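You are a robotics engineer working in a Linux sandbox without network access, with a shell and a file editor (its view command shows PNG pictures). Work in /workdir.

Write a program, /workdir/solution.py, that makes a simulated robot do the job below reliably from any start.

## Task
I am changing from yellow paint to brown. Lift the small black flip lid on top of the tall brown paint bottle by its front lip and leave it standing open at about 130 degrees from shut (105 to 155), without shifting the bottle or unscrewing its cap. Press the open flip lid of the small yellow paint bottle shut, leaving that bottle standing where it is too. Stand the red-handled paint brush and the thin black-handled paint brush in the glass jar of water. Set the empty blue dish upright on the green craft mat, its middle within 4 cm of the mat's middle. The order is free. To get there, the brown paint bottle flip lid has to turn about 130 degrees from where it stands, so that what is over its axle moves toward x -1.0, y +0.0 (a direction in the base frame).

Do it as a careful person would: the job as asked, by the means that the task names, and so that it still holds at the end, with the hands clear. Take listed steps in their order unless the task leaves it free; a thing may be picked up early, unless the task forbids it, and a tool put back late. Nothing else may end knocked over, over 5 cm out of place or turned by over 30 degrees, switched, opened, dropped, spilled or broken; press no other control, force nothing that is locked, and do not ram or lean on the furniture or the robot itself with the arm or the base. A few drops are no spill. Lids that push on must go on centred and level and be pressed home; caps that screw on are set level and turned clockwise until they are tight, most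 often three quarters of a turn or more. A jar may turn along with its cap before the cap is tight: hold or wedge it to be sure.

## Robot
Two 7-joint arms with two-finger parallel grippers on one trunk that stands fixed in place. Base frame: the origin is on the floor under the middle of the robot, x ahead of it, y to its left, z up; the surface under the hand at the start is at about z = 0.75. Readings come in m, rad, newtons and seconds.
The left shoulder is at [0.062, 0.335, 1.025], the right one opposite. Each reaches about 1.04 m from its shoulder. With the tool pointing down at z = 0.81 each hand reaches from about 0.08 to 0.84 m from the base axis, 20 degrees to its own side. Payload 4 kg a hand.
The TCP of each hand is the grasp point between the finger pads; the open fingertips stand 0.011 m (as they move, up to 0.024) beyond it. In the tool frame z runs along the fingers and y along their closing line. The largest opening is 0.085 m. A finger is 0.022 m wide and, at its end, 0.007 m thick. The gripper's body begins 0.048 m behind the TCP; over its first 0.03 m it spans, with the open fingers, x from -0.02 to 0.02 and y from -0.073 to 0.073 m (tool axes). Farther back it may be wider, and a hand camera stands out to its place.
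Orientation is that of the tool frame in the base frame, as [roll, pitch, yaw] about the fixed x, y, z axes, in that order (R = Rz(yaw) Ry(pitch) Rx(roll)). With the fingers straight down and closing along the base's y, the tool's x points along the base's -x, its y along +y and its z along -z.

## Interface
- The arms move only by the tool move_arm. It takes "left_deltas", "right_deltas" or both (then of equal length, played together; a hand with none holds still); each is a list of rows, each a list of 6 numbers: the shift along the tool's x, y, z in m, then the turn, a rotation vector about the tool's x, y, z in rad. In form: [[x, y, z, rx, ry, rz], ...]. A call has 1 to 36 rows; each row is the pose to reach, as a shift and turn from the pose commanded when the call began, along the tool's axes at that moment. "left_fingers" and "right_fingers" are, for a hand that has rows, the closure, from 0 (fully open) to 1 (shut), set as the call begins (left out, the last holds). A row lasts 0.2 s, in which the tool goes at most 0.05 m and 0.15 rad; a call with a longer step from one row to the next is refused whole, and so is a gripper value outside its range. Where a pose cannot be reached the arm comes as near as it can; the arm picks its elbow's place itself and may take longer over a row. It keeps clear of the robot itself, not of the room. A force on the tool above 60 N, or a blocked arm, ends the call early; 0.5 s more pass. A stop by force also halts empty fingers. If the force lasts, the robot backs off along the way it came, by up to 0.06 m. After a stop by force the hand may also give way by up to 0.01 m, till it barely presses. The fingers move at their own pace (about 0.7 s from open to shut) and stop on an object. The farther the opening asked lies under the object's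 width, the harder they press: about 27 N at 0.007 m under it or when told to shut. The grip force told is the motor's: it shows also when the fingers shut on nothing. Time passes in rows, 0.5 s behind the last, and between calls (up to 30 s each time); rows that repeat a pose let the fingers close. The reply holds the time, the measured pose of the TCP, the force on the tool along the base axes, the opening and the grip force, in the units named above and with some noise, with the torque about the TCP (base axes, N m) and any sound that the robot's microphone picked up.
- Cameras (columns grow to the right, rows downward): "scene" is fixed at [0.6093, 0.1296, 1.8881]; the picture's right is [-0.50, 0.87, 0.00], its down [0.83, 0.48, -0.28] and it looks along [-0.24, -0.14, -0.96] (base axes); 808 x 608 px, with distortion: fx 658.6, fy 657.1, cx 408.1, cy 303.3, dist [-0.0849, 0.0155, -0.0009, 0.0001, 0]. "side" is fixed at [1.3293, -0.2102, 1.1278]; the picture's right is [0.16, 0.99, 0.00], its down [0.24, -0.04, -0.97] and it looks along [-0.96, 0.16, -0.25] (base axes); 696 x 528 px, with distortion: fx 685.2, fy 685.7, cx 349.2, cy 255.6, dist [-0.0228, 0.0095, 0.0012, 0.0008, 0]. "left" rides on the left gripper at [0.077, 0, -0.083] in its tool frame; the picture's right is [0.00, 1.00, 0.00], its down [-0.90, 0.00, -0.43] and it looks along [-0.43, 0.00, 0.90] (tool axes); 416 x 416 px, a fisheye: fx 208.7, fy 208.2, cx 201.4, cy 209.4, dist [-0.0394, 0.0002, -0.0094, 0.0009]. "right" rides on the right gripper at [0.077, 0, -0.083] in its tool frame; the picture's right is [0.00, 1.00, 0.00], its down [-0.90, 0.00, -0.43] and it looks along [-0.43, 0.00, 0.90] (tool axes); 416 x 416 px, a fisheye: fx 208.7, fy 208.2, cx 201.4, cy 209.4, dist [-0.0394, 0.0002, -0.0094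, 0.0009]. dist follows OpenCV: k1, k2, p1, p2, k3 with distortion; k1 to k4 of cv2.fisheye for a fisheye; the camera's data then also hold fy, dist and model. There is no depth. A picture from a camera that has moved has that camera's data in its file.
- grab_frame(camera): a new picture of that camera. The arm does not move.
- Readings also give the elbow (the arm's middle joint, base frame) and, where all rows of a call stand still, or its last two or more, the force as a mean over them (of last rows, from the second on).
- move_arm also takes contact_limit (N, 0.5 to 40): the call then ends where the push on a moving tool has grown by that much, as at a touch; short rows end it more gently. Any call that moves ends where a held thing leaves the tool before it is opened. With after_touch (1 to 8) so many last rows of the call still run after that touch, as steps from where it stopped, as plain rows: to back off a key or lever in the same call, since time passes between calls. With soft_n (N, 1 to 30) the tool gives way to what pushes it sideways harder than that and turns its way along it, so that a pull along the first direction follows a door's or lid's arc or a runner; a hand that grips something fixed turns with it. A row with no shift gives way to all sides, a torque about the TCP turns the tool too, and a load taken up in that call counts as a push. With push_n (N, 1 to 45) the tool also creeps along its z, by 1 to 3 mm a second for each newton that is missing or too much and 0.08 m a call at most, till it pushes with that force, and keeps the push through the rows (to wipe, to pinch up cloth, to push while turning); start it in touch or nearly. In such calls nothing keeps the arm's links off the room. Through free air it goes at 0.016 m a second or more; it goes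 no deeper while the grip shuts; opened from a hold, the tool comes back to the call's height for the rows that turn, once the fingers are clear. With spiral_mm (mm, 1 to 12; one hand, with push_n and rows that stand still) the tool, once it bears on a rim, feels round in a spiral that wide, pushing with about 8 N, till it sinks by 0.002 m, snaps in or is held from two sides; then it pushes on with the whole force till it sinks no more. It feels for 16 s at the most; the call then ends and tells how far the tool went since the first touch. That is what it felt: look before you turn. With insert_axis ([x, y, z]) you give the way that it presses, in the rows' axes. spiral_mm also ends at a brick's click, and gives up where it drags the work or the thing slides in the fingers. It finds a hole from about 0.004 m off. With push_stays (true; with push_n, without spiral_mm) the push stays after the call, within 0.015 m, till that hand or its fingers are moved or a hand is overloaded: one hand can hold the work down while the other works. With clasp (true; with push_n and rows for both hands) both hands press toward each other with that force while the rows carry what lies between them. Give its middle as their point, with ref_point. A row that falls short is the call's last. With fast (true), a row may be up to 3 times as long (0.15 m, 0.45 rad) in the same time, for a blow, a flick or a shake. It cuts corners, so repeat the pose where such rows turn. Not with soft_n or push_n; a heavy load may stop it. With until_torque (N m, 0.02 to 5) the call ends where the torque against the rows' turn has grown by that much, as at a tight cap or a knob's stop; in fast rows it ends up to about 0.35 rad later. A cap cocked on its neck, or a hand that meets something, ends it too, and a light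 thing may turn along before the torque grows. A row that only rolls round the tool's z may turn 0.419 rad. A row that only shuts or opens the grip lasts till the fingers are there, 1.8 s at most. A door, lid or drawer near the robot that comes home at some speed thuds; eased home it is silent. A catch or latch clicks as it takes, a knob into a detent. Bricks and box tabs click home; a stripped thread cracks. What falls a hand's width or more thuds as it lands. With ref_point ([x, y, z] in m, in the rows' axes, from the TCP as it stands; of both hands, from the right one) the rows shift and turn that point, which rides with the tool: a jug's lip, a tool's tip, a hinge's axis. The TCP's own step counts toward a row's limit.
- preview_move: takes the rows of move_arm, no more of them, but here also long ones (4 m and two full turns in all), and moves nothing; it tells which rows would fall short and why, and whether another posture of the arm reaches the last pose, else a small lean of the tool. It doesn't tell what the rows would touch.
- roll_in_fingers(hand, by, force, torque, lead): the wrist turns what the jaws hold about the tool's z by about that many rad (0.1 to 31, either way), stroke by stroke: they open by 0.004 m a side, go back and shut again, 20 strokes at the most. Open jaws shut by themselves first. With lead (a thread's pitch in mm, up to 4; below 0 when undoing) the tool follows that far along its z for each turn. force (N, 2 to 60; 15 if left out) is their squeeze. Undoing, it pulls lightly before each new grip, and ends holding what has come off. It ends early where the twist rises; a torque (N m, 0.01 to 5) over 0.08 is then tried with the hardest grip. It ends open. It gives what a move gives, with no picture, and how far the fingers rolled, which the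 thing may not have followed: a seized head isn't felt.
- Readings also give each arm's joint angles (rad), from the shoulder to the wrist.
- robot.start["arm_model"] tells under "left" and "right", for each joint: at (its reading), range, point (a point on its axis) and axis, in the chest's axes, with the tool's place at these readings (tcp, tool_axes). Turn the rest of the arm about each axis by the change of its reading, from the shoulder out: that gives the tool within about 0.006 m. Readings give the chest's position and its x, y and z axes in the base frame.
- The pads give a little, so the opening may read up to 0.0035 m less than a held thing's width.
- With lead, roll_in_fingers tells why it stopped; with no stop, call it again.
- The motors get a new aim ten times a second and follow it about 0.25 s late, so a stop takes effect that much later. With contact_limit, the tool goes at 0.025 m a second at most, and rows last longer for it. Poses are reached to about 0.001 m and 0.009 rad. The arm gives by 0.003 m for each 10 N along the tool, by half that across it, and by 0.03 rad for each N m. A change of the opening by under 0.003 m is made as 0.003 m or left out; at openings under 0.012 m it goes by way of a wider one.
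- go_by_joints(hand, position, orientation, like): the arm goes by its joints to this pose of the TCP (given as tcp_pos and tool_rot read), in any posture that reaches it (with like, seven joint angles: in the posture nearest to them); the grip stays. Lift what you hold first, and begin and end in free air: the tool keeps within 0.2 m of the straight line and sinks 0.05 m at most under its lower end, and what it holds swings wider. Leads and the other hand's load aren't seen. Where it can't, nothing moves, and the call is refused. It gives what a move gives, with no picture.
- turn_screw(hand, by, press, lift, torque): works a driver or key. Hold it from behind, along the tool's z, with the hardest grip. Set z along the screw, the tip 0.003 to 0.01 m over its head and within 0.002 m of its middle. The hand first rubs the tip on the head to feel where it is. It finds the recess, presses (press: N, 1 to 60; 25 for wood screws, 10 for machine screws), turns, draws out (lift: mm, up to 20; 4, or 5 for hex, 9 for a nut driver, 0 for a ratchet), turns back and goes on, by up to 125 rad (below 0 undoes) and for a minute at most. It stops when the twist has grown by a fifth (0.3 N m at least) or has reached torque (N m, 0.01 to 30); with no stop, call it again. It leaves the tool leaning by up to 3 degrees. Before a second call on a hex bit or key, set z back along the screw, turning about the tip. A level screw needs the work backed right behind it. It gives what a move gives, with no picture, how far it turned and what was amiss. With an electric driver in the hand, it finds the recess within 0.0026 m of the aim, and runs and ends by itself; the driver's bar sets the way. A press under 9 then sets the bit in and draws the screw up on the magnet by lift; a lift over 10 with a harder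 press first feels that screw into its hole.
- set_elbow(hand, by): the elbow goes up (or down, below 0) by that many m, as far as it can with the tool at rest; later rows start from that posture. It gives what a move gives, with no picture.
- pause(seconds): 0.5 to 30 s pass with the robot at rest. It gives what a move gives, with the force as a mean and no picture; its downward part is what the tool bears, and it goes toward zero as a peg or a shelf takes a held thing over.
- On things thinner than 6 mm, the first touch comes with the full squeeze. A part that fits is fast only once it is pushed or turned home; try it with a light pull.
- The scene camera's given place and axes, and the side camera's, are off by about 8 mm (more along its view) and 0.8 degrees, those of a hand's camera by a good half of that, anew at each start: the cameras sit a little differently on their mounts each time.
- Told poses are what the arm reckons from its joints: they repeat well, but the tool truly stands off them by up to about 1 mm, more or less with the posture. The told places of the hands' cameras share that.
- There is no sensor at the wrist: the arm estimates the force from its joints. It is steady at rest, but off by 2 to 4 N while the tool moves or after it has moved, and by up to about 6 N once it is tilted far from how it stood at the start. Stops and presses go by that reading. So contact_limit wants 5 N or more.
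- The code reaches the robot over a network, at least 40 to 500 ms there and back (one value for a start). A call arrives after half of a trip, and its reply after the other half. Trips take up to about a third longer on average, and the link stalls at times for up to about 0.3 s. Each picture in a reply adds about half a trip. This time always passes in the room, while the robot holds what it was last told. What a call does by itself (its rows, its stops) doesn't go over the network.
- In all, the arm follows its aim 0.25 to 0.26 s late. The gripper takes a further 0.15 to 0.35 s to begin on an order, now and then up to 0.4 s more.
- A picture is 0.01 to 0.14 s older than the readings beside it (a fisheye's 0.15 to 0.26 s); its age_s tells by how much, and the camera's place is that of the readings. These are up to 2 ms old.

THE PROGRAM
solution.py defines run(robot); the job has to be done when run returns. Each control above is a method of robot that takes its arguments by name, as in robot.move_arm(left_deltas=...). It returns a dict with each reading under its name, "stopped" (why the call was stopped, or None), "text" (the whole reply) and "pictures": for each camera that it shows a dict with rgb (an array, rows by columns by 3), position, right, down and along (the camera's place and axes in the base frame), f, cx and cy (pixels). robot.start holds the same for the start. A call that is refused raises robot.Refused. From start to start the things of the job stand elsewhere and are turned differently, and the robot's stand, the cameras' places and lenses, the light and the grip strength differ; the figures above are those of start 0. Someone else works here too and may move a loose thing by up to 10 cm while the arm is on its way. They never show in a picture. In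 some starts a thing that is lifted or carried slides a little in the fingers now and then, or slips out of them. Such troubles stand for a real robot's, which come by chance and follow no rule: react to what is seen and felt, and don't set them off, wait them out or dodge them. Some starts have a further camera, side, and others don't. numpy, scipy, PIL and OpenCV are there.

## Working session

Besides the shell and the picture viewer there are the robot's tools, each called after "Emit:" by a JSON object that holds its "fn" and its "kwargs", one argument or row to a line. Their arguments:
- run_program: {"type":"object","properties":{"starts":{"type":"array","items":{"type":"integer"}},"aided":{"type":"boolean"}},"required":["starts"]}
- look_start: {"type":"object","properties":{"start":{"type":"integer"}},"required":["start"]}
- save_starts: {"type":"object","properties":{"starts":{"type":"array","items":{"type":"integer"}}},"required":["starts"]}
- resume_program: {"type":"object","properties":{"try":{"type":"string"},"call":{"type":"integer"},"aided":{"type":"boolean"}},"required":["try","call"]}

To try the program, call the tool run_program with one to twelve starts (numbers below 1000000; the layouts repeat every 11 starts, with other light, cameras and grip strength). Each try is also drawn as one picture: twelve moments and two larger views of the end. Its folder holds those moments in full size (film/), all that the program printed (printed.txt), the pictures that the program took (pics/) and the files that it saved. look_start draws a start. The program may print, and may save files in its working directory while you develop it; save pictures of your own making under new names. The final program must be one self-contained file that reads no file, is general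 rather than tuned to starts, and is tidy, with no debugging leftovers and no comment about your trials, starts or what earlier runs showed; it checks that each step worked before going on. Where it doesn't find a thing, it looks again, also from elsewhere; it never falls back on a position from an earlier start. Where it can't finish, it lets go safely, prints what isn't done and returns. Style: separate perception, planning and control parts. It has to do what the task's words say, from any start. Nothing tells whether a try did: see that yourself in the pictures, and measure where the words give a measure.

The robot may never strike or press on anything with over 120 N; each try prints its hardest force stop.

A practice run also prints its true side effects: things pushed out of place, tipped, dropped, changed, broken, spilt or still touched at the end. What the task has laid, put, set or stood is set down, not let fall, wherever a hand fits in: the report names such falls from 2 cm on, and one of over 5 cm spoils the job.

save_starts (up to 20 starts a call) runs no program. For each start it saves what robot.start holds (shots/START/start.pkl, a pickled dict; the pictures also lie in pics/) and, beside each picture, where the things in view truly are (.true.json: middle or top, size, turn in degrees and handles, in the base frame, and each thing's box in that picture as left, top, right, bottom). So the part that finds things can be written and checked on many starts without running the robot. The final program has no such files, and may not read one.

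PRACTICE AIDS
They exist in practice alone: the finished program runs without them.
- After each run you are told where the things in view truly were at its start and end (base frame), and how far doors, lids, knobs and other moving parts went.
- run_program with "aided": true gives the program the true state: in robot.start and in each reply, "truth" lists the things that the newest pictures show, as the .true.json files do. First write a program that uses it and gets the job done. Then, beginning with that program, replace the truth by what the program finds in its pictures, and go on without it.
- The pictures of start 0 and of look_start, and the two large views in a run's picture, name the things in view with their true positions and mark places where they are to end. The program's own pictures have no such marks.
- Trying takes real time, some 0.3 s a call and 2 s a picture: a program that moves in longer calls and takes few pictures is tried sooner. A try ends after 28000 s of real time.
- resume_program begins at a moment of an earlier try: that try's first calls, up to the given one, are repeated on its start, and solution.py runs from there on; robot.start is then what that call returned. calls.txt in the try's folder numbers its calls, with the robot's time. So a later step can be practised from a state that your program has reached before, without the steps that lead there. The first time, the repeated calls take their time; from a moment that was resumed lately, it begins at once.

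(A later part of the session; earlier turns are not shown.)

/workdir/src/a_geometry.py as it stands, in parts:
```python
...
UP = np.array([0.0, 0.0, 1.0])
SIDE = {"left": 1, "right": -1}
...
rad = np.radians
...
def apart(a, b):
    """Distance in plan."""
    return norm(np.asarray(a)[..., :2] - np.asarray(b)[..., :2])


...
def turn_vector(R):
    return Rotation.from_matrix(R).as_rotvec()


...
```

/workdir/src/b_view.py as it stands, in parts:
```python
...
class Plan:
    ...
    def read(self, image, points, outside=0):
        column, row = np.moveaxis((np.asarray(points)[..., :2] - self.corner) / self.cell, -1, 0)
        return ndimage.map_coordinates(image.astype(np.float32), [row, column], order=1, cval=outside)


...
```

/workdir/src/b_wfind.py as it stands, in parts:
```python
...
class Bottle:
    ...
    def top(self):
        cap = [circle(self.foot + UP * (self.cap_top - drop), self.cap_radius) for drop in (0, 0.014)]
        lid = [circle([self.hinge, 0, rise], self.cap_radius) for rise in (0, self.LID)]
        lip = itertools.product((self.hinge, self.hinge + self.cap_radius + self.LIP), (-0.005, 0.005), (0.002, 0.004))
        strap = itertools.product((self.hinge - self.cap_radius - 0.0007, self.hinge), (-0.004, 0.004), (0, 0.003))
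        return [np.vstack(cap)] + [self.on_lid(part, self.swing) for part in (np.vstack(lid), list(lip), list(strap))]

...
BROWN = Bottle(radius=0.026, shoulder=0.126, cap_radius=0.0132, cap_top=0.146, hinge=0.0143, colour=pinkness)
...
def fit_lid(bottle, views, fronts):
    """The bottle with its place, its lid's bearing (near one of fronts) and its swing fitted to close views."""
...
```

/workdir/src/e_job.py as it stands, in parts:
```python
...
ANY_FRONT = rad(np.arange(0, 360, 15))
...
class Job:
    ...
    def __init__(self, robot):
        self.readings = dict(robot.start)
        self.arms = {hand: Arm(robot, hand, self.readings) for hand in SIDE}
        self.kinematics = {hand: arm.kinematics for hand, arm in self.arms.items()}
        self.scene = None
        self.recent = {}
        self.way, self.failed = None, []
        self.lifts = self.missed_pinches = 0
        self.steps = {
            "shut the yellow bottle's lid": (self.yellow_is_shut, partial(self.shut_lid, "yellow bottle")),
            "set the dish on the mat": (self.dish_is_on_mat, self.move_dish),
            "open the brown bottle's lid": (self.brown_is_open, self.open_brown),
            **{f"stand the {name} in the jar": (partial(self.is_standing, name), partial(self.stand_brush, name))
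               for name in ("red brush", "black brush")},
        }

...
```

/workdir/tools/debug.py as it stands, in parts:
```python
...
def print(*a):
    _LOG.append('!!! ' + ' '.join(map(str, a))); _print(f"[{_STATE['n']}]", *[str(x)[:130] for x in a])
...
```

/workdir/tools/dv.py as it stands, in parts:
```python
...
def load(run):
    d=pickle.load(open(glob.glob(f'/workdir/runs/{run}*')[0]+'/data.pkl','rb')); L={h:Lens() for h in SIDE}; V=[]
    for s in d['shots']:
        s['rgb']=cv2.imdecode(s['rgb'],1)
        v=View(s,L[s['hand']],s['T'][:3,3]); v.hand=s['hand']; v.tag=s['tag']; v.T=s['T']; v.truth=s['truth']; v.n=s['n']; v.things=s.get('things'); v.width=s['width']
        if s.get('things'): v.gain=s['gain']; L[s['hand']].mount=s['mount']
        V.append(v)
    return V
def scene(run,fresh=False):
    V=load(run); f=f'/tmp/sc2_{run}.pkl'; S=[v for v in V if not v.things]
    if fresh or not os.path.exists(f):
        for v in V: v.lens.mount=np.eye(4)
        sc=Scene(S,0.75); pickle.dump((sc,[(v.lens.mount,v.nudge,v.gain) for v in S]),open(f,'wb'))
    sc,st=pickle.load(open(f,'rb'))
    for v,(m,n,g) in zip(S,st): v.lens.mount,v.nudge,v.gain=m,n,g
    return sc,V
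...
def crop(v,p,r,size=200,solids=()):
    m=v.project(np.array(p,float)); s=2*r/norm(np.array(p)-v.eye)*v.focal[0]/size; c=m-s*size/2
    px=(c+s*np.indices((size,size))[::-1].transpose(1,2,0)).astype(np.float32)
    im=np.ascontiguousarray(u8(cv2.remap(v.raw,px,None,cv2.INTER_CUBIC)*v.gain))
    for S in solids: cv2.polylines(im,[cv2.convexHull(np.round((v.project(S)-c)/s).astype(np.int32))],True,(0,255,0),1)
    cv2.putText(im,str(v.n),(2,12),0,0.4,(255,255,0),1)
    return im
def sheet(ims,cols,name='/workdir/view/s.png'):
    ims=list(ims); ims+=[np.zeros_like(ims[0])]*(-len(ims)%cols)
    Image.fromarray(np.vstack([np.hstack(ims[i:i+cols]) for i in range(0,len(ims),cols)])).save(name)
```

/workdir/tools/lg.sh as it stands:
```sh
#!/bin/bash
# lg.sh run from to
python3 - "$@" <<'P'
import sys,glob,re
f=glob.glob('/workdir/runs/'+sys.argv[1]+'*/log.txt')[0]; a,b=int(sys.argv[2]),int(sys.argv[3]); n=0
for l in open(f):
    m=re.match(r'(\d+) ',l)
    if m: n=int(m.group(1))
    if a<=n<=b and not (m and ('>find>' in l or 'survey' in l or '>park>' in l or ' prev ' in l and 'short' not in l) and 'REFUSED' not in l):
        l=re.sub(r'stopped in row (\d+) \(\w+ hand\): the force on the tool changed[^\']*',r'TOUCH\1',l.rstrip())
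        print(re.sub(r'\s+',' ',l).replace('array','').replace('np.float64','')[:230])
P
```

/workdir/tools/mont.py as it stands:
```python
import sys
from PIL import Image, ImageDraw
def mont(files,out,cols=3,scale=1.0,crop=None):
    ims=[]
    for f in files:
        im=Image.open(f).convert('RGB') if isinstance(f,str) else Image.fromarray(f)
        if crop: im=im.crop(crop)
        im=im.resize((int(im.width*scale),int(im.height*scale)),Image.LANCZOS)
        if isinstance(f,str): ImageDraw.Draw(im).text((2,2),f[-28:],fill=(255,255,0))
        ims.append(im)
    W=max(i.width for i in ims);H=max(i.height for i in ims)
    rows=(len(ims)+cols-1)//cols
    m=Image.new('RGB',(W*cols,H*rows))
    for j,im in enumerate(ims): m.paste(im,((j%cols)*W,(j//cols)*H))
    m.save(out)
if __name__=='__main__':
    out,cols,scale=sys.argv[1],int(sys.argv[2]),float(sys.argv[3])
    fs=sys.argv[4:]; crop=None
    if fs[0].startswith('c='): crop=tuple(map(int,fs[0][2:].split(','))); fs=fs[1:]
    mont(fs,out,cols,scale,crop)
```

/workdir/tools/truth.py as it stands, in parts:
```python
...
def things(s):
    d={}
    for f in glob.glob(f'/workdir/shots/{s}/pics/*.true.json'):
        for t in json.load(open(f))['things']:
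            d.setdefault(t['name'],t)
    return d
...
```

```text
[180] Trying to set the dish on the mat: the dish has moved
[361] Trying to stand the red brush in the jar: what the hand held has slipped out
[392] Trying to stand the red brush in the jar: the way is out of reach
[592] The job is done.
[592] real 1508 cpu 143

start 132: the program ran to its end; ended at 776 s after 436 calls; force stops 0; side effects: none; picture: runs/026_start132/film.png
truly, at the start (base frame, m): brown paint bottle flip lid middle [0.538, 0.1, 0.9], turned to -0.0 degrees (shut 0.0, open 165.0); flat paint brush middle [0.564, -0.275, 0.754], turned -180.0 degrees; brush water jar middle [0.41, -0.329, 0.797], turned 6.0 degrees; round paint brush middle [0.679, -0.275, 0.754], turned -179.0 degrees; blue mixing dish middle [0.505, -0.245, 0.764], turned 90.0 degrees; green craft mat middle [0.404, 0.3, 0.751], turned 145.0 degrees; yellow paint bottle flip lid middle [0.403, -0.203, 0.855], turned to 100.0 degrees (shut 0.0, open 165.0); brown paint bottle cap middle [0.537, 0.1, 0.889], turned 90.0 degrees; decoupage glue bottle flip lid middle [0.596, 0.109, 0.842], turned to -0.0 degrees (shut 0.0, open 165.0); decoupage glue bottle cap middle [0.595, 0.109, 0.832], turned 98.0 degrees; brown paint bottle middle [0.537, 0.1, 0.821], turned 90.0 degrees; decoupage glue bottle middle [0.595, 0.109, 0.793], turned 98.0 degrees; white paint bottle flip lid middle [0.39, -0.245, 0.846], turned to -0.0 degrees (shut 0.0, open 165.0); pink mixing cup middle [0.509, -0.008, 0.758], turned 90.0 degrees; grey paper strip middle [0.492, 0.015, 0.75], its own corners [[0.51, 0.006, 0.75], [0.514, 0.011, 0.75], [0.475, 0.024, 0.75], [0.471, 0.019, 0.75]], 100% lying open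; white paint bottle cap middle [0.39, -0.245, 0.835], turned 75.0 degrees
truly, at the end (base frame, m): brown paint bottle flip lid middle [0.513, 0.1, 0.907], turned to 122.1 degrees (shut 0.0, open 165.0); flat paint brush middle [0.407, -0.347, 0.837], turned 153.0 degrees; brush water jar middle [0.41, -0.329, 0.797], turned 6.0 degrees; round paint brush middle [0.396, -0.347, 0.838], turned 159.0 degrees; blue mixing dish middle [0.405, 0.299, 0.766], turned 90.0 degrees; green craft mat middle [0.404, 0.3, 0.751], turned 145.0 degrees; yellow paint bottle flip lid middle [0.419, -0.2, 0.846], turned to -0.0 degrees (shut 0.0, open 165.0); heat tool plug middle [0.311, -0.448, 0.789], turned 90.0 degrees; heat tool switch middle [0.484, -0.54, 0.803], slid to 0.0 (shut 0.0, open 0.006); glue gun plug middle [0.311, -0.352, 0.789], turned 90.0 degrees; craft heat tool middle [0.488, -0.511, 0.776], turned 82.0 degrees
truly, parts that move: brown paint bottle flip lid turns from 0 (shut) to 165 (open) degrees: -0 at the start, -0 to 122.1 on the way, 122.1 at the end; yellow paint bottle flip lid turns from 0 (shut) to 165 (open) degrees: 100 at the start, -0 to 100 on the way, -0 at the end; decoupage glue bottle flip lid turns from 0 (shut) to 165 (open) degrees: -0 at the start, -0 to -0 on the way, -0 at the end; white paint bottle flip lid turns from 0 (shut) to 165 (open) degrees: -0 at the start, -0 to -0 on the way, -0 at the end; heat tool switch slides from 0 (shut) to 6 (open) mm: 0 at the start, 0 to 0 on the way, 0 at the end; loaded glue stick slides from 0 (shut) to 55 (open) mm: 0 at the start, 0 to 0 on the way, 0 at the end; glue gun trigger turns from 0 (shut) to 20 (open) degrees: -0 at the start, -0 to -0 on the way, -0 at the end
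[436] The job is done.
[436] real 1335 cpu 142

start 133: the program ran to its end; ended at 856 s after 472 calls; force stops 0; side effects: none; picture: runs/026_start133/film.png
truly, at the start (base frame, m): brown paint bottle flip lid middle [0.538, 0.05, 0.9], turned to -0.0 degrees (shut 0.0, open 165.0); flat paint brush middle [0.564, -0.325, 0.754], turned -180.0 degrees; brush water jar middle [0.415, -0.373, 0.797], turned -82.0 degrees; round paint brush middle [0.679, -0.325, 0.754], turned -179.0 degrees; blue mixing dish middle [0.505, -0.295, 0.764], turned 90.0 degrees; green craft mat middle [0.404, 0.25, 0.751], turned 145.0 degrees; yellow paint bottle flip lid middle [0.403, -0.253, 0.855], turned to 100.0 degrees (shut 0.0, open 165.0); brown paint bottle cap middle [0.537, 0.05, 0.889], turned 90.0 degrees; loaded glue stick middle [0.237, -0.039, 0.881], slid to 0.0 (shut 0.0, open 0.055); white paint bottle flip lid middle [0.39, -0.295, 0.846], turned to -0.0 degrees (shut 0.0, open 165.0); white paint bottle cap middle [0.39, -0.295, 0.835], turned 75.0 degrees; hot glue gun middle [0.254, -0.056, 0.827], turned 90.0 degrees; yellow paint bottle cap middle [0.42, -0.25, 0.835], turned 100.0 degrees; brown paint bottle middle [0.537, 0.05, 0.821], turned 90.0 degrees; glue gun trigger middle [0.251, -0.054, 0.806], turned to -0.0 degrees (shut 0.0, open 20.0); decoupage glue bottle flip lid middle [0.596, 0.059, 0.842], turned to -0.0 degrees (shut 0.0, open 165.0)
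truly, at the end (base frame, m): brown paint bottle flip lid middle [0.514, 0.056, 0.906], turned to 129.8 degrees (shut 0.0, open 165.0); flat paint brush middle [0.409, -0.392, 0.836], turned 167.0 degrees; brush water jar middle [0.413, -0.375, 0.797], turned -79.0 degrees; round paint brush middle [0.418, -0.393, 0.833], turned 116.0 degrees; blue mixing dish middle [0.402, 0.248, 0.766], turned 90.0 degrees; green craft mat middle [0.404, 0.25, 0.751], turned 145.0 degrees; yellow paint bottle flip lid middle [0.421, -0.25, 0.846], turned to -0.0 degrees (shut 0.0, open 165.0); heat tool plug middle [0.311, -0.498, 0.789], turned 90.0 degrees; glue gun plug middle [0.311, -0.402, 0.789], turned 90.0 degrees; heat tool switch middle [0.484, -0.59, 0.803], slid to 0.0 (shut 0.0, open 0.006); craft heat tool middle [0.488, -0.561, 0.776], turned 82.0 degrees; white paint bottle flip lid middle [0.39, -0.295, 0.846], turned to -0.0 degrees (shut 0.0, open 165.0); white paint bottle cap middle [0.39, -0.295, 0.835], turned 75.0 degrees; power block lead middle [0.34, -0.592, 0.64]
truly, parts that move: brown paint bottle flip lid turns from 0 (shut) to 165 (open) degrees: -0 at the start, -0 to 129.8 on the way, 129.8 at the end; yellow paint bottle flip lid turns from 0 (shut) to 165 (open) degrees: 100 at the start, -0 to 100 on the way, -0 at the end; loaded glue stick slides from 0 (shut) to 55 (open) mm: 0 at the start, 0 to 0 on the way, 0 at the end; white paint bottle flip lid turns from 0 (shut) to 165 (open) degrees: -0 at the start, -0 to -0 on the way, -0 at the end; glue gun trigger turns from 0 (shut) to 20 (open) degrees: -0 at the start, -0 to -0 on the way, -0 at the end; decoupage glue bottle flip lid turns from 0 (shut) to 165 (open) degrees: -0 at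 the start, -0 to -0 on the way, -0 at the end; heat tool switch slides from 0 (shut) to 6 (open) mm: 0 at the start, 0 to 0 on the way, 0 at the end
[356] Trying to stand the black brush in the jar: a finger came down on something
[472] The job is done.
[472] real 1456 cpu 171

start 134: the program ran to its end; ended at 785 s after 437 calls; force stops 0; side effects: none; picture: runs/026_start134/film.png
truly, at the start (base frame, m): brown paint bottle flip lid middle [0.588, 0.1, 0.9], turned to -0.0 degrees (shut 0.0, open 165.0); flat paint brush middle [0.614, -0.275, 0.754], turned -180.0 degrees; brush water jar middle [0.461, -0.338, 0.797], turned 0.0 degrees; round paint brush middle [0.729, -0.275, 0.754], turned -179.0 degrees; blue mixing dish middle [0.555, -0.245, 0.764], turned 90.0 degrees; green craft mat middle [0.454, 0.3, 0.751], turned 145.0 degrees; yellow paint bottle flip lid middle [0.453, -0.203, 0.855], turned to 100.0 degrees (shut 0.0, open 165.0); brown paint bottle cap middle [0.587, 0.1, 0.889], turned 90.0 degrees; white paint bottle flip lid middle [0.44, -0.245, 0.846], turned to -0.0 degrees (shut 0.0, open 165.0); loaded glue stick middle [0.287, 0.011, 0.881], slid to 0.0 (shut 0.0, open 0.055); white paint bottle cap middle [0.44, -0.245, 0.835], turned 75.0 degrees; yellow paint bottle cap middle [0.47, -0.2, 0.835], turned 100.0 degrees; brown paint bottle middle [0.587, 0.1, 0.821], turned 90.0 degrees; hot glue gun middle [0.304, -0.006, 0.827], turned 90.0 degrees; decoupage glue bottle flip lid middle [0.646, 0.109, 0.842], turned to -0.0 degrees (shut 0.0, open 165.0); decoupage glue bottle cap middle [0.645, 0.109, 0.832], turned 98.0 degrees
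truly, at the end (base frame, m): brown paint bottle flip lid middle [0.563, 0.099, 0.906], turned to 126.3 degrees (shut 0.0, open 165.0); flat paint brush middle [0.465, -0.356, 0.837], turned -139.0 degrees; brush water jar middle [0.461, -0.338, 0.797], turned 0.0 degrees; round paint brush middle [0.477, -0.347, 0.834], turned -153.0 degrees; blue mixing dish middle [0.454, 0.3, 0.766], turned 90.0 degrees; green craft mat middle [0.454, 0.3, 0.751], turned 145.0 degrees; yellow paint bottle flip lid middle [0.471, -0.2, 0.846], turned to -0.0 degrees (shut 0.0, open 165.0); heat tool plug middle [0.361, -0.448, 0.789], turned 90.0 degrees; heat tool switch middle [0.534, -0.54, 0.803], slid to 0.0 (shut 0.0, open 0.006); glue gun plug middle [0.361, -0.352, 0.789], turned 90.0 degrees; craft heat tool middle [0.538, -0.511, 0.776], turned 82.0 degrees
truly, parts that move: brown paint bottle flip lid turns from 0 (shut) to 165 (open) degrees: -0 at the start, -0 to 126.3 on the way, 126.3 at the end; yellow paint bottle flip lid turns from 0 (shut) to 165 (open) degrees: 100 at the start, -0 to 100 on the way, -0 at the end; white paint bottle flip lid turns from 0 (shut) to 165 (open) degrees: -0 at the start, -0 to -0 on the way, -0 at the end; loaded glue stick slides from 0 (shut) to 55 (open) mm: 0 at the start, 0 to 0 on the way, 0 at the end; decoupage glue bottle flip lid turns from 0 (shut) to 165 (open) degrees: -0 at the start, -0 to -0 on the way, -0 at the end; glue gun trigger turns from 0 (shut) to 20 (open) degrees: -0 at the start, -0 to -0 on the way, -0 at the end; glue gun switch slides from 0 (shut) to 5 (open) mm: -0 at the start, -0 to -0 on the way, -0 at the end; heat tool switch slides from 0 (shut) to 6 (open) mm: 0 at the start, 0 to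 0 on the way, 0 at the end
[437] The job is done.
[437] real 1259 cpu 119

start 135: the program ran to its end; ended at 777 s after 437 calls; force stops 0; side effects: none; picture: runs/026_start135/film.png
truly, at the start (base frame, m): brown paint bottle flip lid middle [0.638, 0.1, 0.9], turned to -0.0 degrees (shut 0.0, open 165.0); flat paint brush middle [0.664, -0.275, 0.754], turned -180.0 degrees; brush water jar middle [0.546, -0.336, 0.797], turned -179.0 degrees; round paint brush middle [0.779, -0.275, 0.754], turned -179.0 degrees; blue mixing dish middle [0.605, -0.245, 0.764], turned 90.0 degrees; green craft mat middle [0.504, 0.3, 0.751], turned 145.0 degrees; yellow paint bottle flip lid middle [0.503, -0.203, 0.855], turned to 100.0 degrees (shut 0.0, open 165.0); white paint bottle flip lid middle [0.49, -0.245, 0.846], turned to -0.0 degrees (shut 0.0, open 165.0); white paint bottle cap middle [0.49, -0.245, 0.835], turned 75.0 degrees; yellow paint bottle cap middle [0.52, -0.2, 0.835], turned 100.0 degrees; loaded glue stick middle [0.337, 0.011, 0.881], slid to 0.0 (shut 0.0, open 0.055); white paint bottle middle [0.49, -0.245, 0.794], turned 75.0 degrees; yellow paint bottle middle [0.52, -0.2, 0.794], turned 100.0 degrees; glue gun plug middle [0.411, -0.352, 0.789], turned 90.0 degrees; hot glue gun middle [0.354, -0.006, 0.827], turned 90.0 degrees; glue gun trigger middle [0.351, -0.004, 0.806], turned to -0.0 degrees (shut 0.0, open 20.0)
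truly, at the end (base frame, m): brown paint bottle flip lid middle [0.614, 0.099, 0.907], turned to 120.0 degrees (shut 0.0, open 165.0); flat paint brush middle [0.541, -0.354, 0.836], turned 178.0 degrees; brush water jar middle [0.546, -0.336, 0.797], turned -179.0 degrees; round paint brush middle [0.55, -0.352, 0.832], turned 164.0 degrees; blue mixing dish middle [0.501, 0.3, 0.766], turned 90.0 degrees; green craft mat middle [0.504, 0.3, 0.751], turned 145.0 degrees; yellow paint bottle flip lid middle [0.519, -0.2, 0.846], turned to -0.0 degrees (shut 0.0, open 165.0); heat tool plug middle [0.411, -0.448, 0.789], turned 90.0 degrees; glue gun plug middle [0.411, -0.352, 0.789], turned 90.0 degrees; heat tool switch middle [0.584, -0.54, 0.803], slid to 0.0 (shut 0.0, open 0.006)
truly, parts that move: brown paint bottle flip lid turns from 0 (shut) to 165 (open) degrees: -0 at the start, -0 to 120 on the way, 120 at the end; yellow paint bottle flip lid turns from 0 (shut) to 165 (open) degrees: 100 at the start, -0 to 100 on the way, -0 at the end; white paint bottle flip lid turns from 0 (shut) to 165 (open) degrees: -0 at the start, -0 to -0 on the way, -0 at the end; loaded glue stick slides from 0 (shut) to 55 (open) mm: 0 at the start, 0 to 0 on the way, 0 at the end; glue gun trigger turns from 0 (shut) to 20 (open) degrees: -0 at the start, -0 to -0 on the way, -0 at the end; glue gun switch slides from 0 (shut) to 5 (open) mm: -0 at the start, -0 to -0 on the way, -0 at the end; decoupage glue bottle flip lid turns from 0 (shut) to 165 (open) degrees: -0 at the start, -0 to -0 on the way, -0 at the end; heat tool switch slides from 0 (shut) to 6 (open) mm: 0 at the start, 0 to 0 on the way, 0 at the end
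[437] The job is done.
[437] real 1265 cpu 116

start 136: the program ran to its end; ended at 768 s after 436 calls; force stops 0; side effects: none; picture: runs/026_start136/film.png
truly, at the start (base frame, m): brown paint bottle flip lid middle [0.588, 0.15, 0.9], turned to -0.0 degrees (shut 0.0, open 165.0); flat paint brush middle [0.614, -0.225, 0.754], turned -180.0 degrees; brush water jar middle [0.469, -0.277, 0.797], turned -174.0 degrees; round paint brush middle [0.729, -0.225, 0.754], turned -179.0 degrees; blue mixing dish middle [0.555, -0.195, 0.764], turned 90.0 degrees; green craft mat middle [0.454, 0.35, 0.751], turned 145.0 degrees; yellow paint bottle flip lid middle [0.453, -0.153, 0.855], turned to 100.0 degrees (shut 0.0, open 165.0); white paint bottle flip lid middle [0.44, -0.195, 0.846], turned to -0.0 degrees (shut 0.0, open 165.0); white paint bottle cap middle [0.44, -0.195, 0.835], turned 75.0 degrees; yellow paint bottle cap middle [0.47, -0.15, 0.835], turned 100.0 degrees; brown paint bottle cap middle [0.587, 0.15, 0.889], turned 90.0 degrees; white paint bottle middle [0.44, -0.195, 0.794], turned 75.0 degrees; loaded glue stick middle [0.287, 0.061, 0.881], slid to 0.0 (shut 0.0, open 0.055); yellow paint bottle middle [0.47, -0.15, 0.794], turned 100.0 degrees; glue gun plug middle [0.361, -0.302, 0.789], turned 90.0 degrees; hot glue gun middle [0.304, 0.044, 0.827], turned 90.0 degrees
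truly, at the end (base frame, m): brown paint bottle flip lid middle [0.562, 0.15, 0.906], turned to 128.3 degrees (shut 0.0, open 165.0); flat paint brush middle [0.479, -0.292, 0.836], turned -134.0 degrees; brush water jar middle [0.469, -0.277, 0.797], turned -174.0 degrees; round paint brush middle [0.487, -0.283, 0.834], turned 156.0 degrees; blue mixing dish middle [0.454, 0.348, 0.766], turned 90.0 degrees; green craft mat middle [0.454, 0.35, 0.751], turned 145.0 degrees; yellow paint bottle flip lid middle [0.47, -0.15, 0.846], turned to -0.0 degrees (shut 0.0, open 165.0); heat tool plug middle [0.361, -0.398, 0.789], turned 90.0 degrees; heat tool switch middle [0.534, -0.49, 0.803], slid to 0.0 (shut 0.0, open 0.006); glue gun plug middle [0.361, -0.302, 0.789], turned 90.0 degrees; craft heat tool middle [0.538, -0.461, 0.776], turned 82.0 degrees
truly, parts that move: brown paint bottle flip lid turns from 0 (shut) to 165 (open) degrees: -0 at the start, -0 to 128.3 on the way, 128.3 at the end; yellow paint bottle flip lid turns from 0 (shut) to 165 (open) degrees: 100 at the start, -0 to 100 on the way, -0 at the end; white paint bottle flip lid turns from 0 (shut) to 165 (open) degrees: -0 at the start, -0 to -0 on the way, -0 at the end; loaded glue stick slides from 0 (shut) to 55 (open) mm: 0 at the start, 0 to 0 on the way, 0 at the end; decoupage glue bottle flip lid turns from 0 (shut) to 165 (open) degrees: -0 at the start, -0 to -0 on the way, -0 at the end; glue gun trigger turns from 0 (shut) to 20 (open) degrees: -0 at the start, -0 to -0 on the way, -0 at the end; glue gun switch slides from 0 (shut) to 5 (open) mm: -0 at the start, -0 to -0 on the way, -0 at the end; heat tool switch slides from 0 (shut) to 6 (open) mm: 0 at the start, 0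 to 0 on the way, 0 at the end
[436] The job is done.
[436] real 1299 cpu 125
```

```bash
cd /workdir; grep -h "lid_swing brown" runs/02[46]*/log.txt | awk '{print $5,$7,$8,$9,$10,$11}' | paste - - - - | cut -c1-170; tools/lg.sh 026_start133 165 236 | cut -c1-190
```

```text
0 362 [0.5872 0.151 0.7493] (1s)	124 1 [0.5876 0.1503 0.7499] (1s)	124 -0 [0.5875 0.15 0.75 ]	0 361 [0.5369 0.1014 0.7508] (1s)
123 0 [0.5368 0.1018 0.7507] (1s)	124 0 [0.537 0.1017 0.7509] (1s)	0 2 [0.5374 0.1011 0.7488] (1s)	130 -0 [0.5378 0.1041 0.7492] (1s)
130 -0 [0.5378 0.1042 0.7494] (1s)	0 -0 [0.5368 0.0508 0.7497] (1s)	125 -0 [0.5368 0.0519 0.7497] (2s)	124 -0 [0.5366 0.0518 0.7499] (1s)
0 360 [0.5872 0.101 0.7502] (1s)	122 0 [0.5872 0.1009 0.7499] (1s)	122 0 [0.5873 0.1008 0.7497] (1s)	0 1 [0.6369 0.101 0.7502] (1s)
128 1 [0.6377 0.1009 0.7498] (1s)	128 1 [0.6378 0.1008 0.75 ]	128 1 [0.6377 0.1008 0.7498] (1s)	0 1 [0.5871 0.151 0.7509] (1s)
118 -1 [0.5868 0.1517 0.7503] (1s)	118 -1 [0.5867 0.1517 0.7503] (1s)	0 -1 [0.5867 0.101 0.7509] (2s)	122 -1 [0.5862 0.1016 0.7508] (1s)
122 -1 [0.5861 0.1015 0.7509] (1s)	0 362 [0.6373 0.1009 0.7506] (1s)	125 -0 [0.6374 0.1003 0.7505] (1s)	125 -0 [0.6373 0.1003 0.7501] (1s)
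0 361 [0.5366 0.1512 0.751 ]	120 -0 [0.5353 0.1518 0.751 ]	120 0 [0.5355 0.1521 0.7507] (1s)	0 1 [0.5868 0.0508 0.7504] (1s)
122 0 [0.5871 0.0533 0.7504] (1s)	122 0 [0.5872 0.0533 0.7501] (1s)	0 1 [0.5865 0.1504 0.7495] (1s)	124 0 [0.5863 0.1497 0.7495] (1s)
124 -0 [0.5863 0.1498 0.7492] (1s)	0 1 [0.5364 0.102 0.752 ]	123 -0 [0.5366 0.1028 0.7516] (1s)	123 -0 [0.5366 0.1028 0.7515] (1s)
0 1 [0.538 0.1002 0.7491] (1s)	120 0 [0.538 0.1001 0.7491] (1s)	120 0 [0.5378 0.1001 0.749 ]	0 -5 [0.5389 0.0532 0.7488] (1s)
126 353 [0.539 0.0527 0.7491] (1s)	126 353 [0.539 0.0528 0.7488] (1s)	0 3 [0.5871 0.1002 0.7498] (1s)	123 0 [0.5873 0.0994 0.7503] (1s)
123 0 [0.5872 0.0995 0.7502] (1s)	0 1 [0.6369 0.1007 0.7504] (1s)	118 0 [0.6373 0.0998 0.7508] (1s)	118 -0 [0.6373 0.0998 0.751 ]
0 1 [0.5866 0.1501 0.7494] (1s)	126 -0 [0.5861 0.15 0.7502] (1s)	126 -0 [0.5864 0.1501 0.7492] (1s)	
 # find dish {'foot': ([0.4024, 0.248 , 0.75 ])} (1s)
 # find brown bottle {'foot': ([0.536, 0.052, 0.75 ]), 'front': 0.0, 'swing': 0.0} (0s)
 # lid_swing brown bottle 0 front -5 [0.5389 0.0532 0.7488] (1s)
 # plan right cost 0.000 z0 [ 0.08 1. -0. ] end [ 0.542 -0.049 0.987] z [ 0.08 1. -0. ] (0s)
 # plan left cost 0.000 z0 [ 0.26 -0.94 -0.21] end [0.538 0.058 0.861] z [ 0.26 -0.94 -0.21] (0s)
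189 t351 l move open_brown>steadied>begin>grip [0.5851 0.0741 0.9626] F[ 0.8 -0.2 1.1] w0.0703
190 t353 l move open_brown>steadied>begin>travel>rise>move [0.586 0.0738 0.9999] F[0.9 0. 0.5] w0.0703
191 t362 l go_b open_brown>steadied>begin>travel>swing [0.5169 0.1332 1.0277] F[-0.4 -4.7 1.6] w0.0703
193 t364 l move open_brown>steadied>begin>travel>move [0.518 0.1335 0.8775] F[-1.8 -4.6 1.7] w0.0703
194 t369 r go_b open_brown>steadied>begin>travel>swing [ 0.5699 -0.0115 1.0668] F[-3.4 -1.3 2.6] w0.0851
196 t371 r move open_brown>steadied>begin>travel>move [ 0.5705 -0.0116 0.9342] F[-2. -0.5 2.6] w0.0851
201 t378 l move open_brown>steadied>move [0.5375 0.0575 0.8614] F[-1.5 -3.8 1.3] w0.0703
202 t379 l move open_brown>steadied>take>grip [0.5373 0.0576 0.8611] F[-1.8 -3.7 1.1] w0.0515
203 t383 r move open_brown>move [0.5682 0.0488 0.9342] F[-1.4 -0.1 1.4] w0.0851
204 t384 l move open_brown>bear>lean [0.5375 0.0571 0.8609] F[-3.7 -1.5 20.6] w0.0515
205 t385 r move open_brown>move [0.5629 0.0492 0.9354] F[ 1.1 -1.5 3.2] w0.0848
206 t386 r move open_brown>pry>lean [0.5628 0.0492 0.9358] F[ 1. -1. -0.5] w0.0851
207 t387 r move open_brown>pry>lean [0.5626 0.0489 0.9366] F[ 0.9 -0.7 -3.7] w0.0851
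208 t388 r move open_brown>pry>lean [0.5627 0.0484 0.9414] F[ 0.5 0.4 -1.9] w0.0851
209 t389 r move open_brown>pry>lean [0.5624 0.0485 0.9433] F[ 1.3 0.3 -4.1] w0.0851
210 t389 r move open_brown>pry>lean [0.5616 0.0492 0.9501] F[-0.3 -1.2 1. ] w0.0848
211 t393 r move open_brown>move [0.5445 0.0516 0.9633] F[-2. -0.4 -0.2] w0.0851
212 t397 r move open_brown>move [0.5238 0.0519 0.9624] F[-0.5 -0.9 1.8] w0.0851
213 t400 r move open_brown>move [ 0.5411 -0.0499 0.9868] F[-2.8 1.2 1.5] w0.0851
214 t401 r move open_brown>steadied>withdraw>move [ 0.537 -0.0992 0.9861] F[-2.2 0. 0.6] w0.0851
215 t402 r move open_brown>steadied>withdraw>rise>move [ 0.537 -0.0996 1.0668] F[-1.8 -0.3 0.3] w0.0851
216 t404 l move open_brown>steadied>bear>lean [0.5376 0.0571 0.8605] F[-1.1 -5. 3.3] w0.0515
217 t406 l move open_brown>steadied>release>grip [0.5372 0.0581 0.8585] F[-2. -4.1 1.4] w0.07
218 t407 l move withdraw>withdraw>move [0.5243 0.1051 0.8697] F[-1.8 -3.4 0.8] w0.07
219 t408 l move withdraw>withdraw>rise>move [0.5244 0.1054 1.0279] F[-1.9 -3.2 1.1] w0.07
 # find brown bottle {'foot': ([0.5409, 0.0512, 0.75 ]), 'front': 0.0, 'swing': 0.0} (0s)
 # lid_swing brown bottle 126 front 353 [0.539 0.0527 0.7491] (1s)
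```

```bash
cd /workdir; cat > /tmp/s3.py <<'P'
exec(open('/workdir/tools/dv.py').read())
V=load('026_start133')
W=[v for v in V if 'brown_is_open' in v.tag][:8]
for h in SIDE:
    L=[v for v in V if v.hand==h][0].lens.mount; print(h,L[:3,3],np.degrees(turn_vector(L[:3,:3])))
b0=replace(BROWN,foot=np.array([0.5389,0.0532,0.7488]),front=rad(-5))
b1=replace(BROWN,foot=np.array([0.539,0.0527,0.7491]),front=rad(-7),swing=rad(126))
sheet([crop(v,b0.foot+UP*0.146,0.04,300,(b0 if i<4 else b1).top()) for i,v in enumerate(W)],4)
for v in W: print(v.n,v.eye,v.gain)
P
python3 /tmp/s3.py
```

```text
left [-0.0016 -0.0063 -0.001 ] [-0.2544 -0.3833  0.3045]
right [ 0.0031  0.005  -0.0028] [-0.2196  0.2934 -0.0279]
179 [0.5455 0.107  1.0436] [1.1982 1.2198 1.2454]
182 [ 0.4744 -0.0028  1.0432] [1.1972 1.2175 1.2365]
185 [0.5461 0.0454 1.0425] [1.18   1.2019 1.2263]
188 [ 0.6147 -0.0033  1.0442] [1.0977 1.1164 1.1388]
225 [0.5423 0.1083 1.0434] [1.1254 1.145  1.1677]
228 [ 0.4722 -0.0027  1.0436] [1.0272 1.0419 1.0548]
231 [0.5424 0.0486 1.0427] [1.2078 1.2304 1.2566]
234 [ 0.612  -0.0015  1.0434] [1.2072 1.2308 1.2589]
```

View /workdir/view/s.png

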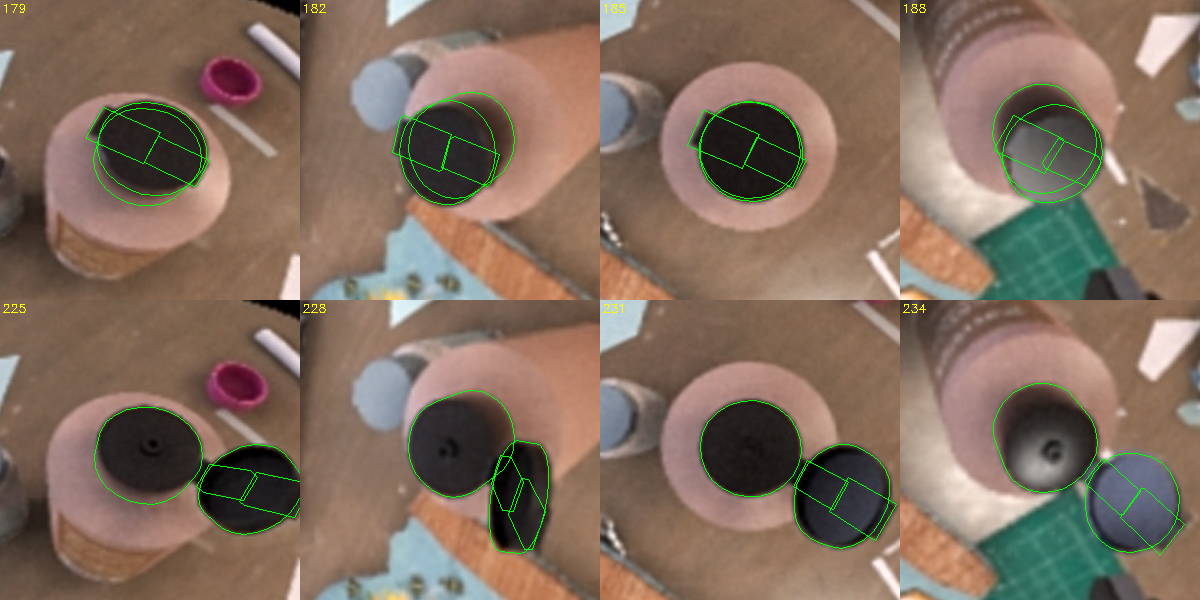

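```bash
cd /workdir; tools/lg.sh 026_start133 50 150 | cut -c1-170; cat > /tmp/s4.py <<'P'
exec(open('/workdir/tools/dv.py').read())
sc,V=scene('026_start133',True)
S=[v for v in V if not v.things]
b=sc.things['brown bottle']; print(b.foot)
near=[v for v in S if apart(v.eye,b.foot)<0.22]
f=fit_lid(b,near,ANY_FRONT); print(len(near),f.foot,np.degrees(f.front))
P
python3 /tmp/s4.py
```

```text
 # find yellow bottle {'foot': ([ 0.42, -0.25, 0.75]), 'front': 0.0, 'swing': 0.0} (0s)
 # lid_swing yellow bottle 99 front 10 [ 0.4203 -0.2506 0.7512] (1s)
 # plan right cost 0.000 z0 [ 0. 0. -1.] end [ 0.421 -0.25 0.863] z [ 0. 0. -1.] (0s)
 # plan left cost 0.005 z0 [-0.13 -0.97 -0.21] end [ 0.421 -0.246 0.809] z [-0.13 -0.97 -0.21] (0s)
66 t147 l move shut_lid>steadied>begin>grip [0.2503 0.6193 1.0801] F[1.6 0.7 0.2] w0.0525
67 t157 l go_b shut_lid>steadied>begin>travel>swing [ 0.4312 -0.1685 1.0279] F[-1.2 -2.6 2.1] w0.0525
69 t159 l move shut_lid>steadied>begin>travel>move [ 0.4331 -0.1669 0.826 ] F[-1.3 -4. 1.2] w0.0525
70 t161 r move shut_lid>steadied>begin>grip [ 0.2499 -0.6201 1.08 ] F[-0.8 -0.6 0.3] w0.0
71 t170 r go_b shut_lid>steadied>begin>travel>swing [ 0.3812 -0.2577 1.0013] F[ 0.1 -2. 1. ] w0.0
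73 t171 r move shut_lid>steadied>begin>travel>move [ 0.3805 -0.2578 0.9453] F[-0.2 -1.6 2.2] w0.0
78 t178 l move shut_lid>steadied>move [ 0.4201 -0.2459 0.8094] F[-1.4 -3. 2.2] w0.0525
79 t180 l move shut_lid>steadied>take>grip [ 0.4203 -0.2457 0.8095] F[-1.1 -2.9 2.5] w0.034
80 t181 l move shut_lid>bear>lean [ 0.4203 -0.2457 0.8095] F[-1.8 -2.1 5.7] w0.034
81 t184 r move shut_lid>move [ 0.3797 -0.2577 0.886 ] F[-0.9 -1.6 4.1] w0.0
82 t189 r move shut_lid>feel [ 0.4216 -0.2507 0.876 ] F[-0.2 -0.8 0.7] w0.0
83 t191 r move shut_lid>feel [ 0.4217 -0.2503 0.8722] F[-1.2 -1.9 2.9] w0.0 ['heard: click', "TOUCH8's line, as far along as t"]
84 t192 r move shut_lid>steadied>withdraw>move [ 0.421 -0.2509 0.9217] F[ 1. 0.1 -0.6] w0.0
85 t193 r move shut_lid>steadied>withdraw>rise>move [ 0.4208 -0.2508 1.002 ] F[-0.8 -0.4 -2. ] w0.0
86 t194 l move shut_lid>steadied>bear>lean [ 0.4205 -0.2459 0.8095] F[-1.4 -2.8 2.6] w0.034
87 t196 l move shut_lid>steadied>release>grip [ 0.4204 -0.2459 0.8095] F[-1.4 -2.7 2.2] w0.0525
88 t197 l move withdraw>withdraw>move [ 0.4272 -0.1979 0.8198] F[-0.9 -4.3 1.6] w0.0525
89 t199 l move withdraw>withdraw>rise>move [ 0.4277 -0.1967 1.0289] F[-1.1 -3.1 1.4] w0.0525
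 # find yellow bottle {'foot': ([ 0.4203, -0.2506, 0.75 ]), 'front': 0.0, 'swing': 0.0} (0s)
 # lid_swing yellow bottle 0 front 16 [ 0.4216 -0.251 0.7498] (1s)
 # find mat {'foot': ([0.403, 0.249, 0.75 ])} (0s)
 # find dish {'foot': ([ 0.506 , -0.2951, 0.75 ])} (1s)
 # plan right cost 0.010 z0 [ 0. 0. -1.] end [0.403 0.249 0.85 ] z [ 0. 0. -1.] (2s)
134 t273 r move move_dish>begin>travel>rise>move [ 0.5489 -0.3167 1.0021] F[-0.3 -0.6 -0.3] w0.0851
135 t275 r go_b move_dish>begin>travel>swing [ 0.5059 -0.295 1.0014] F[-0.1 -0.7 -1. ] w0.0851
137 t277 r move move_dish>begin>travel>move [ 0.5058 -0.2953 0.877 ] F[0.8 0.5 2.8] w0.0851
138 t280 r move move_dish>move [ 0.5058 -0.2955 0.8083] F[1.2 0.3 2.3] w0.0851
141 t284 r move move_dish>move [ 0.5058 -0.2953 0.7781] F[-0.4 -1.9 2.8] w0.0851
142 t285 r move move_dish>take>grip [ 0.5056 -0.2952 0.7781] F[-0.2 -1.7 3.6] w0.0713
143 t291 r move move_dish>carry>move [0.4181 0.1788 0.8797] F[ 0.1 -1.5 -0.4] w0.0713
144 t293 r move move_dish>carry>move [0.4038 0.249 0.8051] F[-1. -0.1 1.3] w0.0713
145 t296 r move move_dish>feel [0.4029 0.2488 0.7803] F[-0.3 -2.2 0.9] w0.0713 ["TOUCH16's line, as far along as "]
146 t298 r move move_dish>release>grip [0.4029 0.2488 0.7802] F[-0.6 -1. 1.2] w0.0851
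147 t299 r move withdraw>withdraw>move [0.4025 0.2485 0.8297] F[ 0.2 -1.2 0.4] w0.0851
148 t301 r move withdraw>withdraw>rise>move [0.397 0.2397 1.0005] F[ 0.2 -1.6 -0.5] w0.0851
[0.542 0.052 0.75 ]Traceback (most recent call last):
  File "/tmp/s4.py", line 6, in <module>
    f=fit_lid(b,near,ANY_FRONT); print(len(near),f.foot,np.degrees(f.front))
                                                 ^^^^^^
AttributeError: 'NoneType' object has no attribute 'foot'
```

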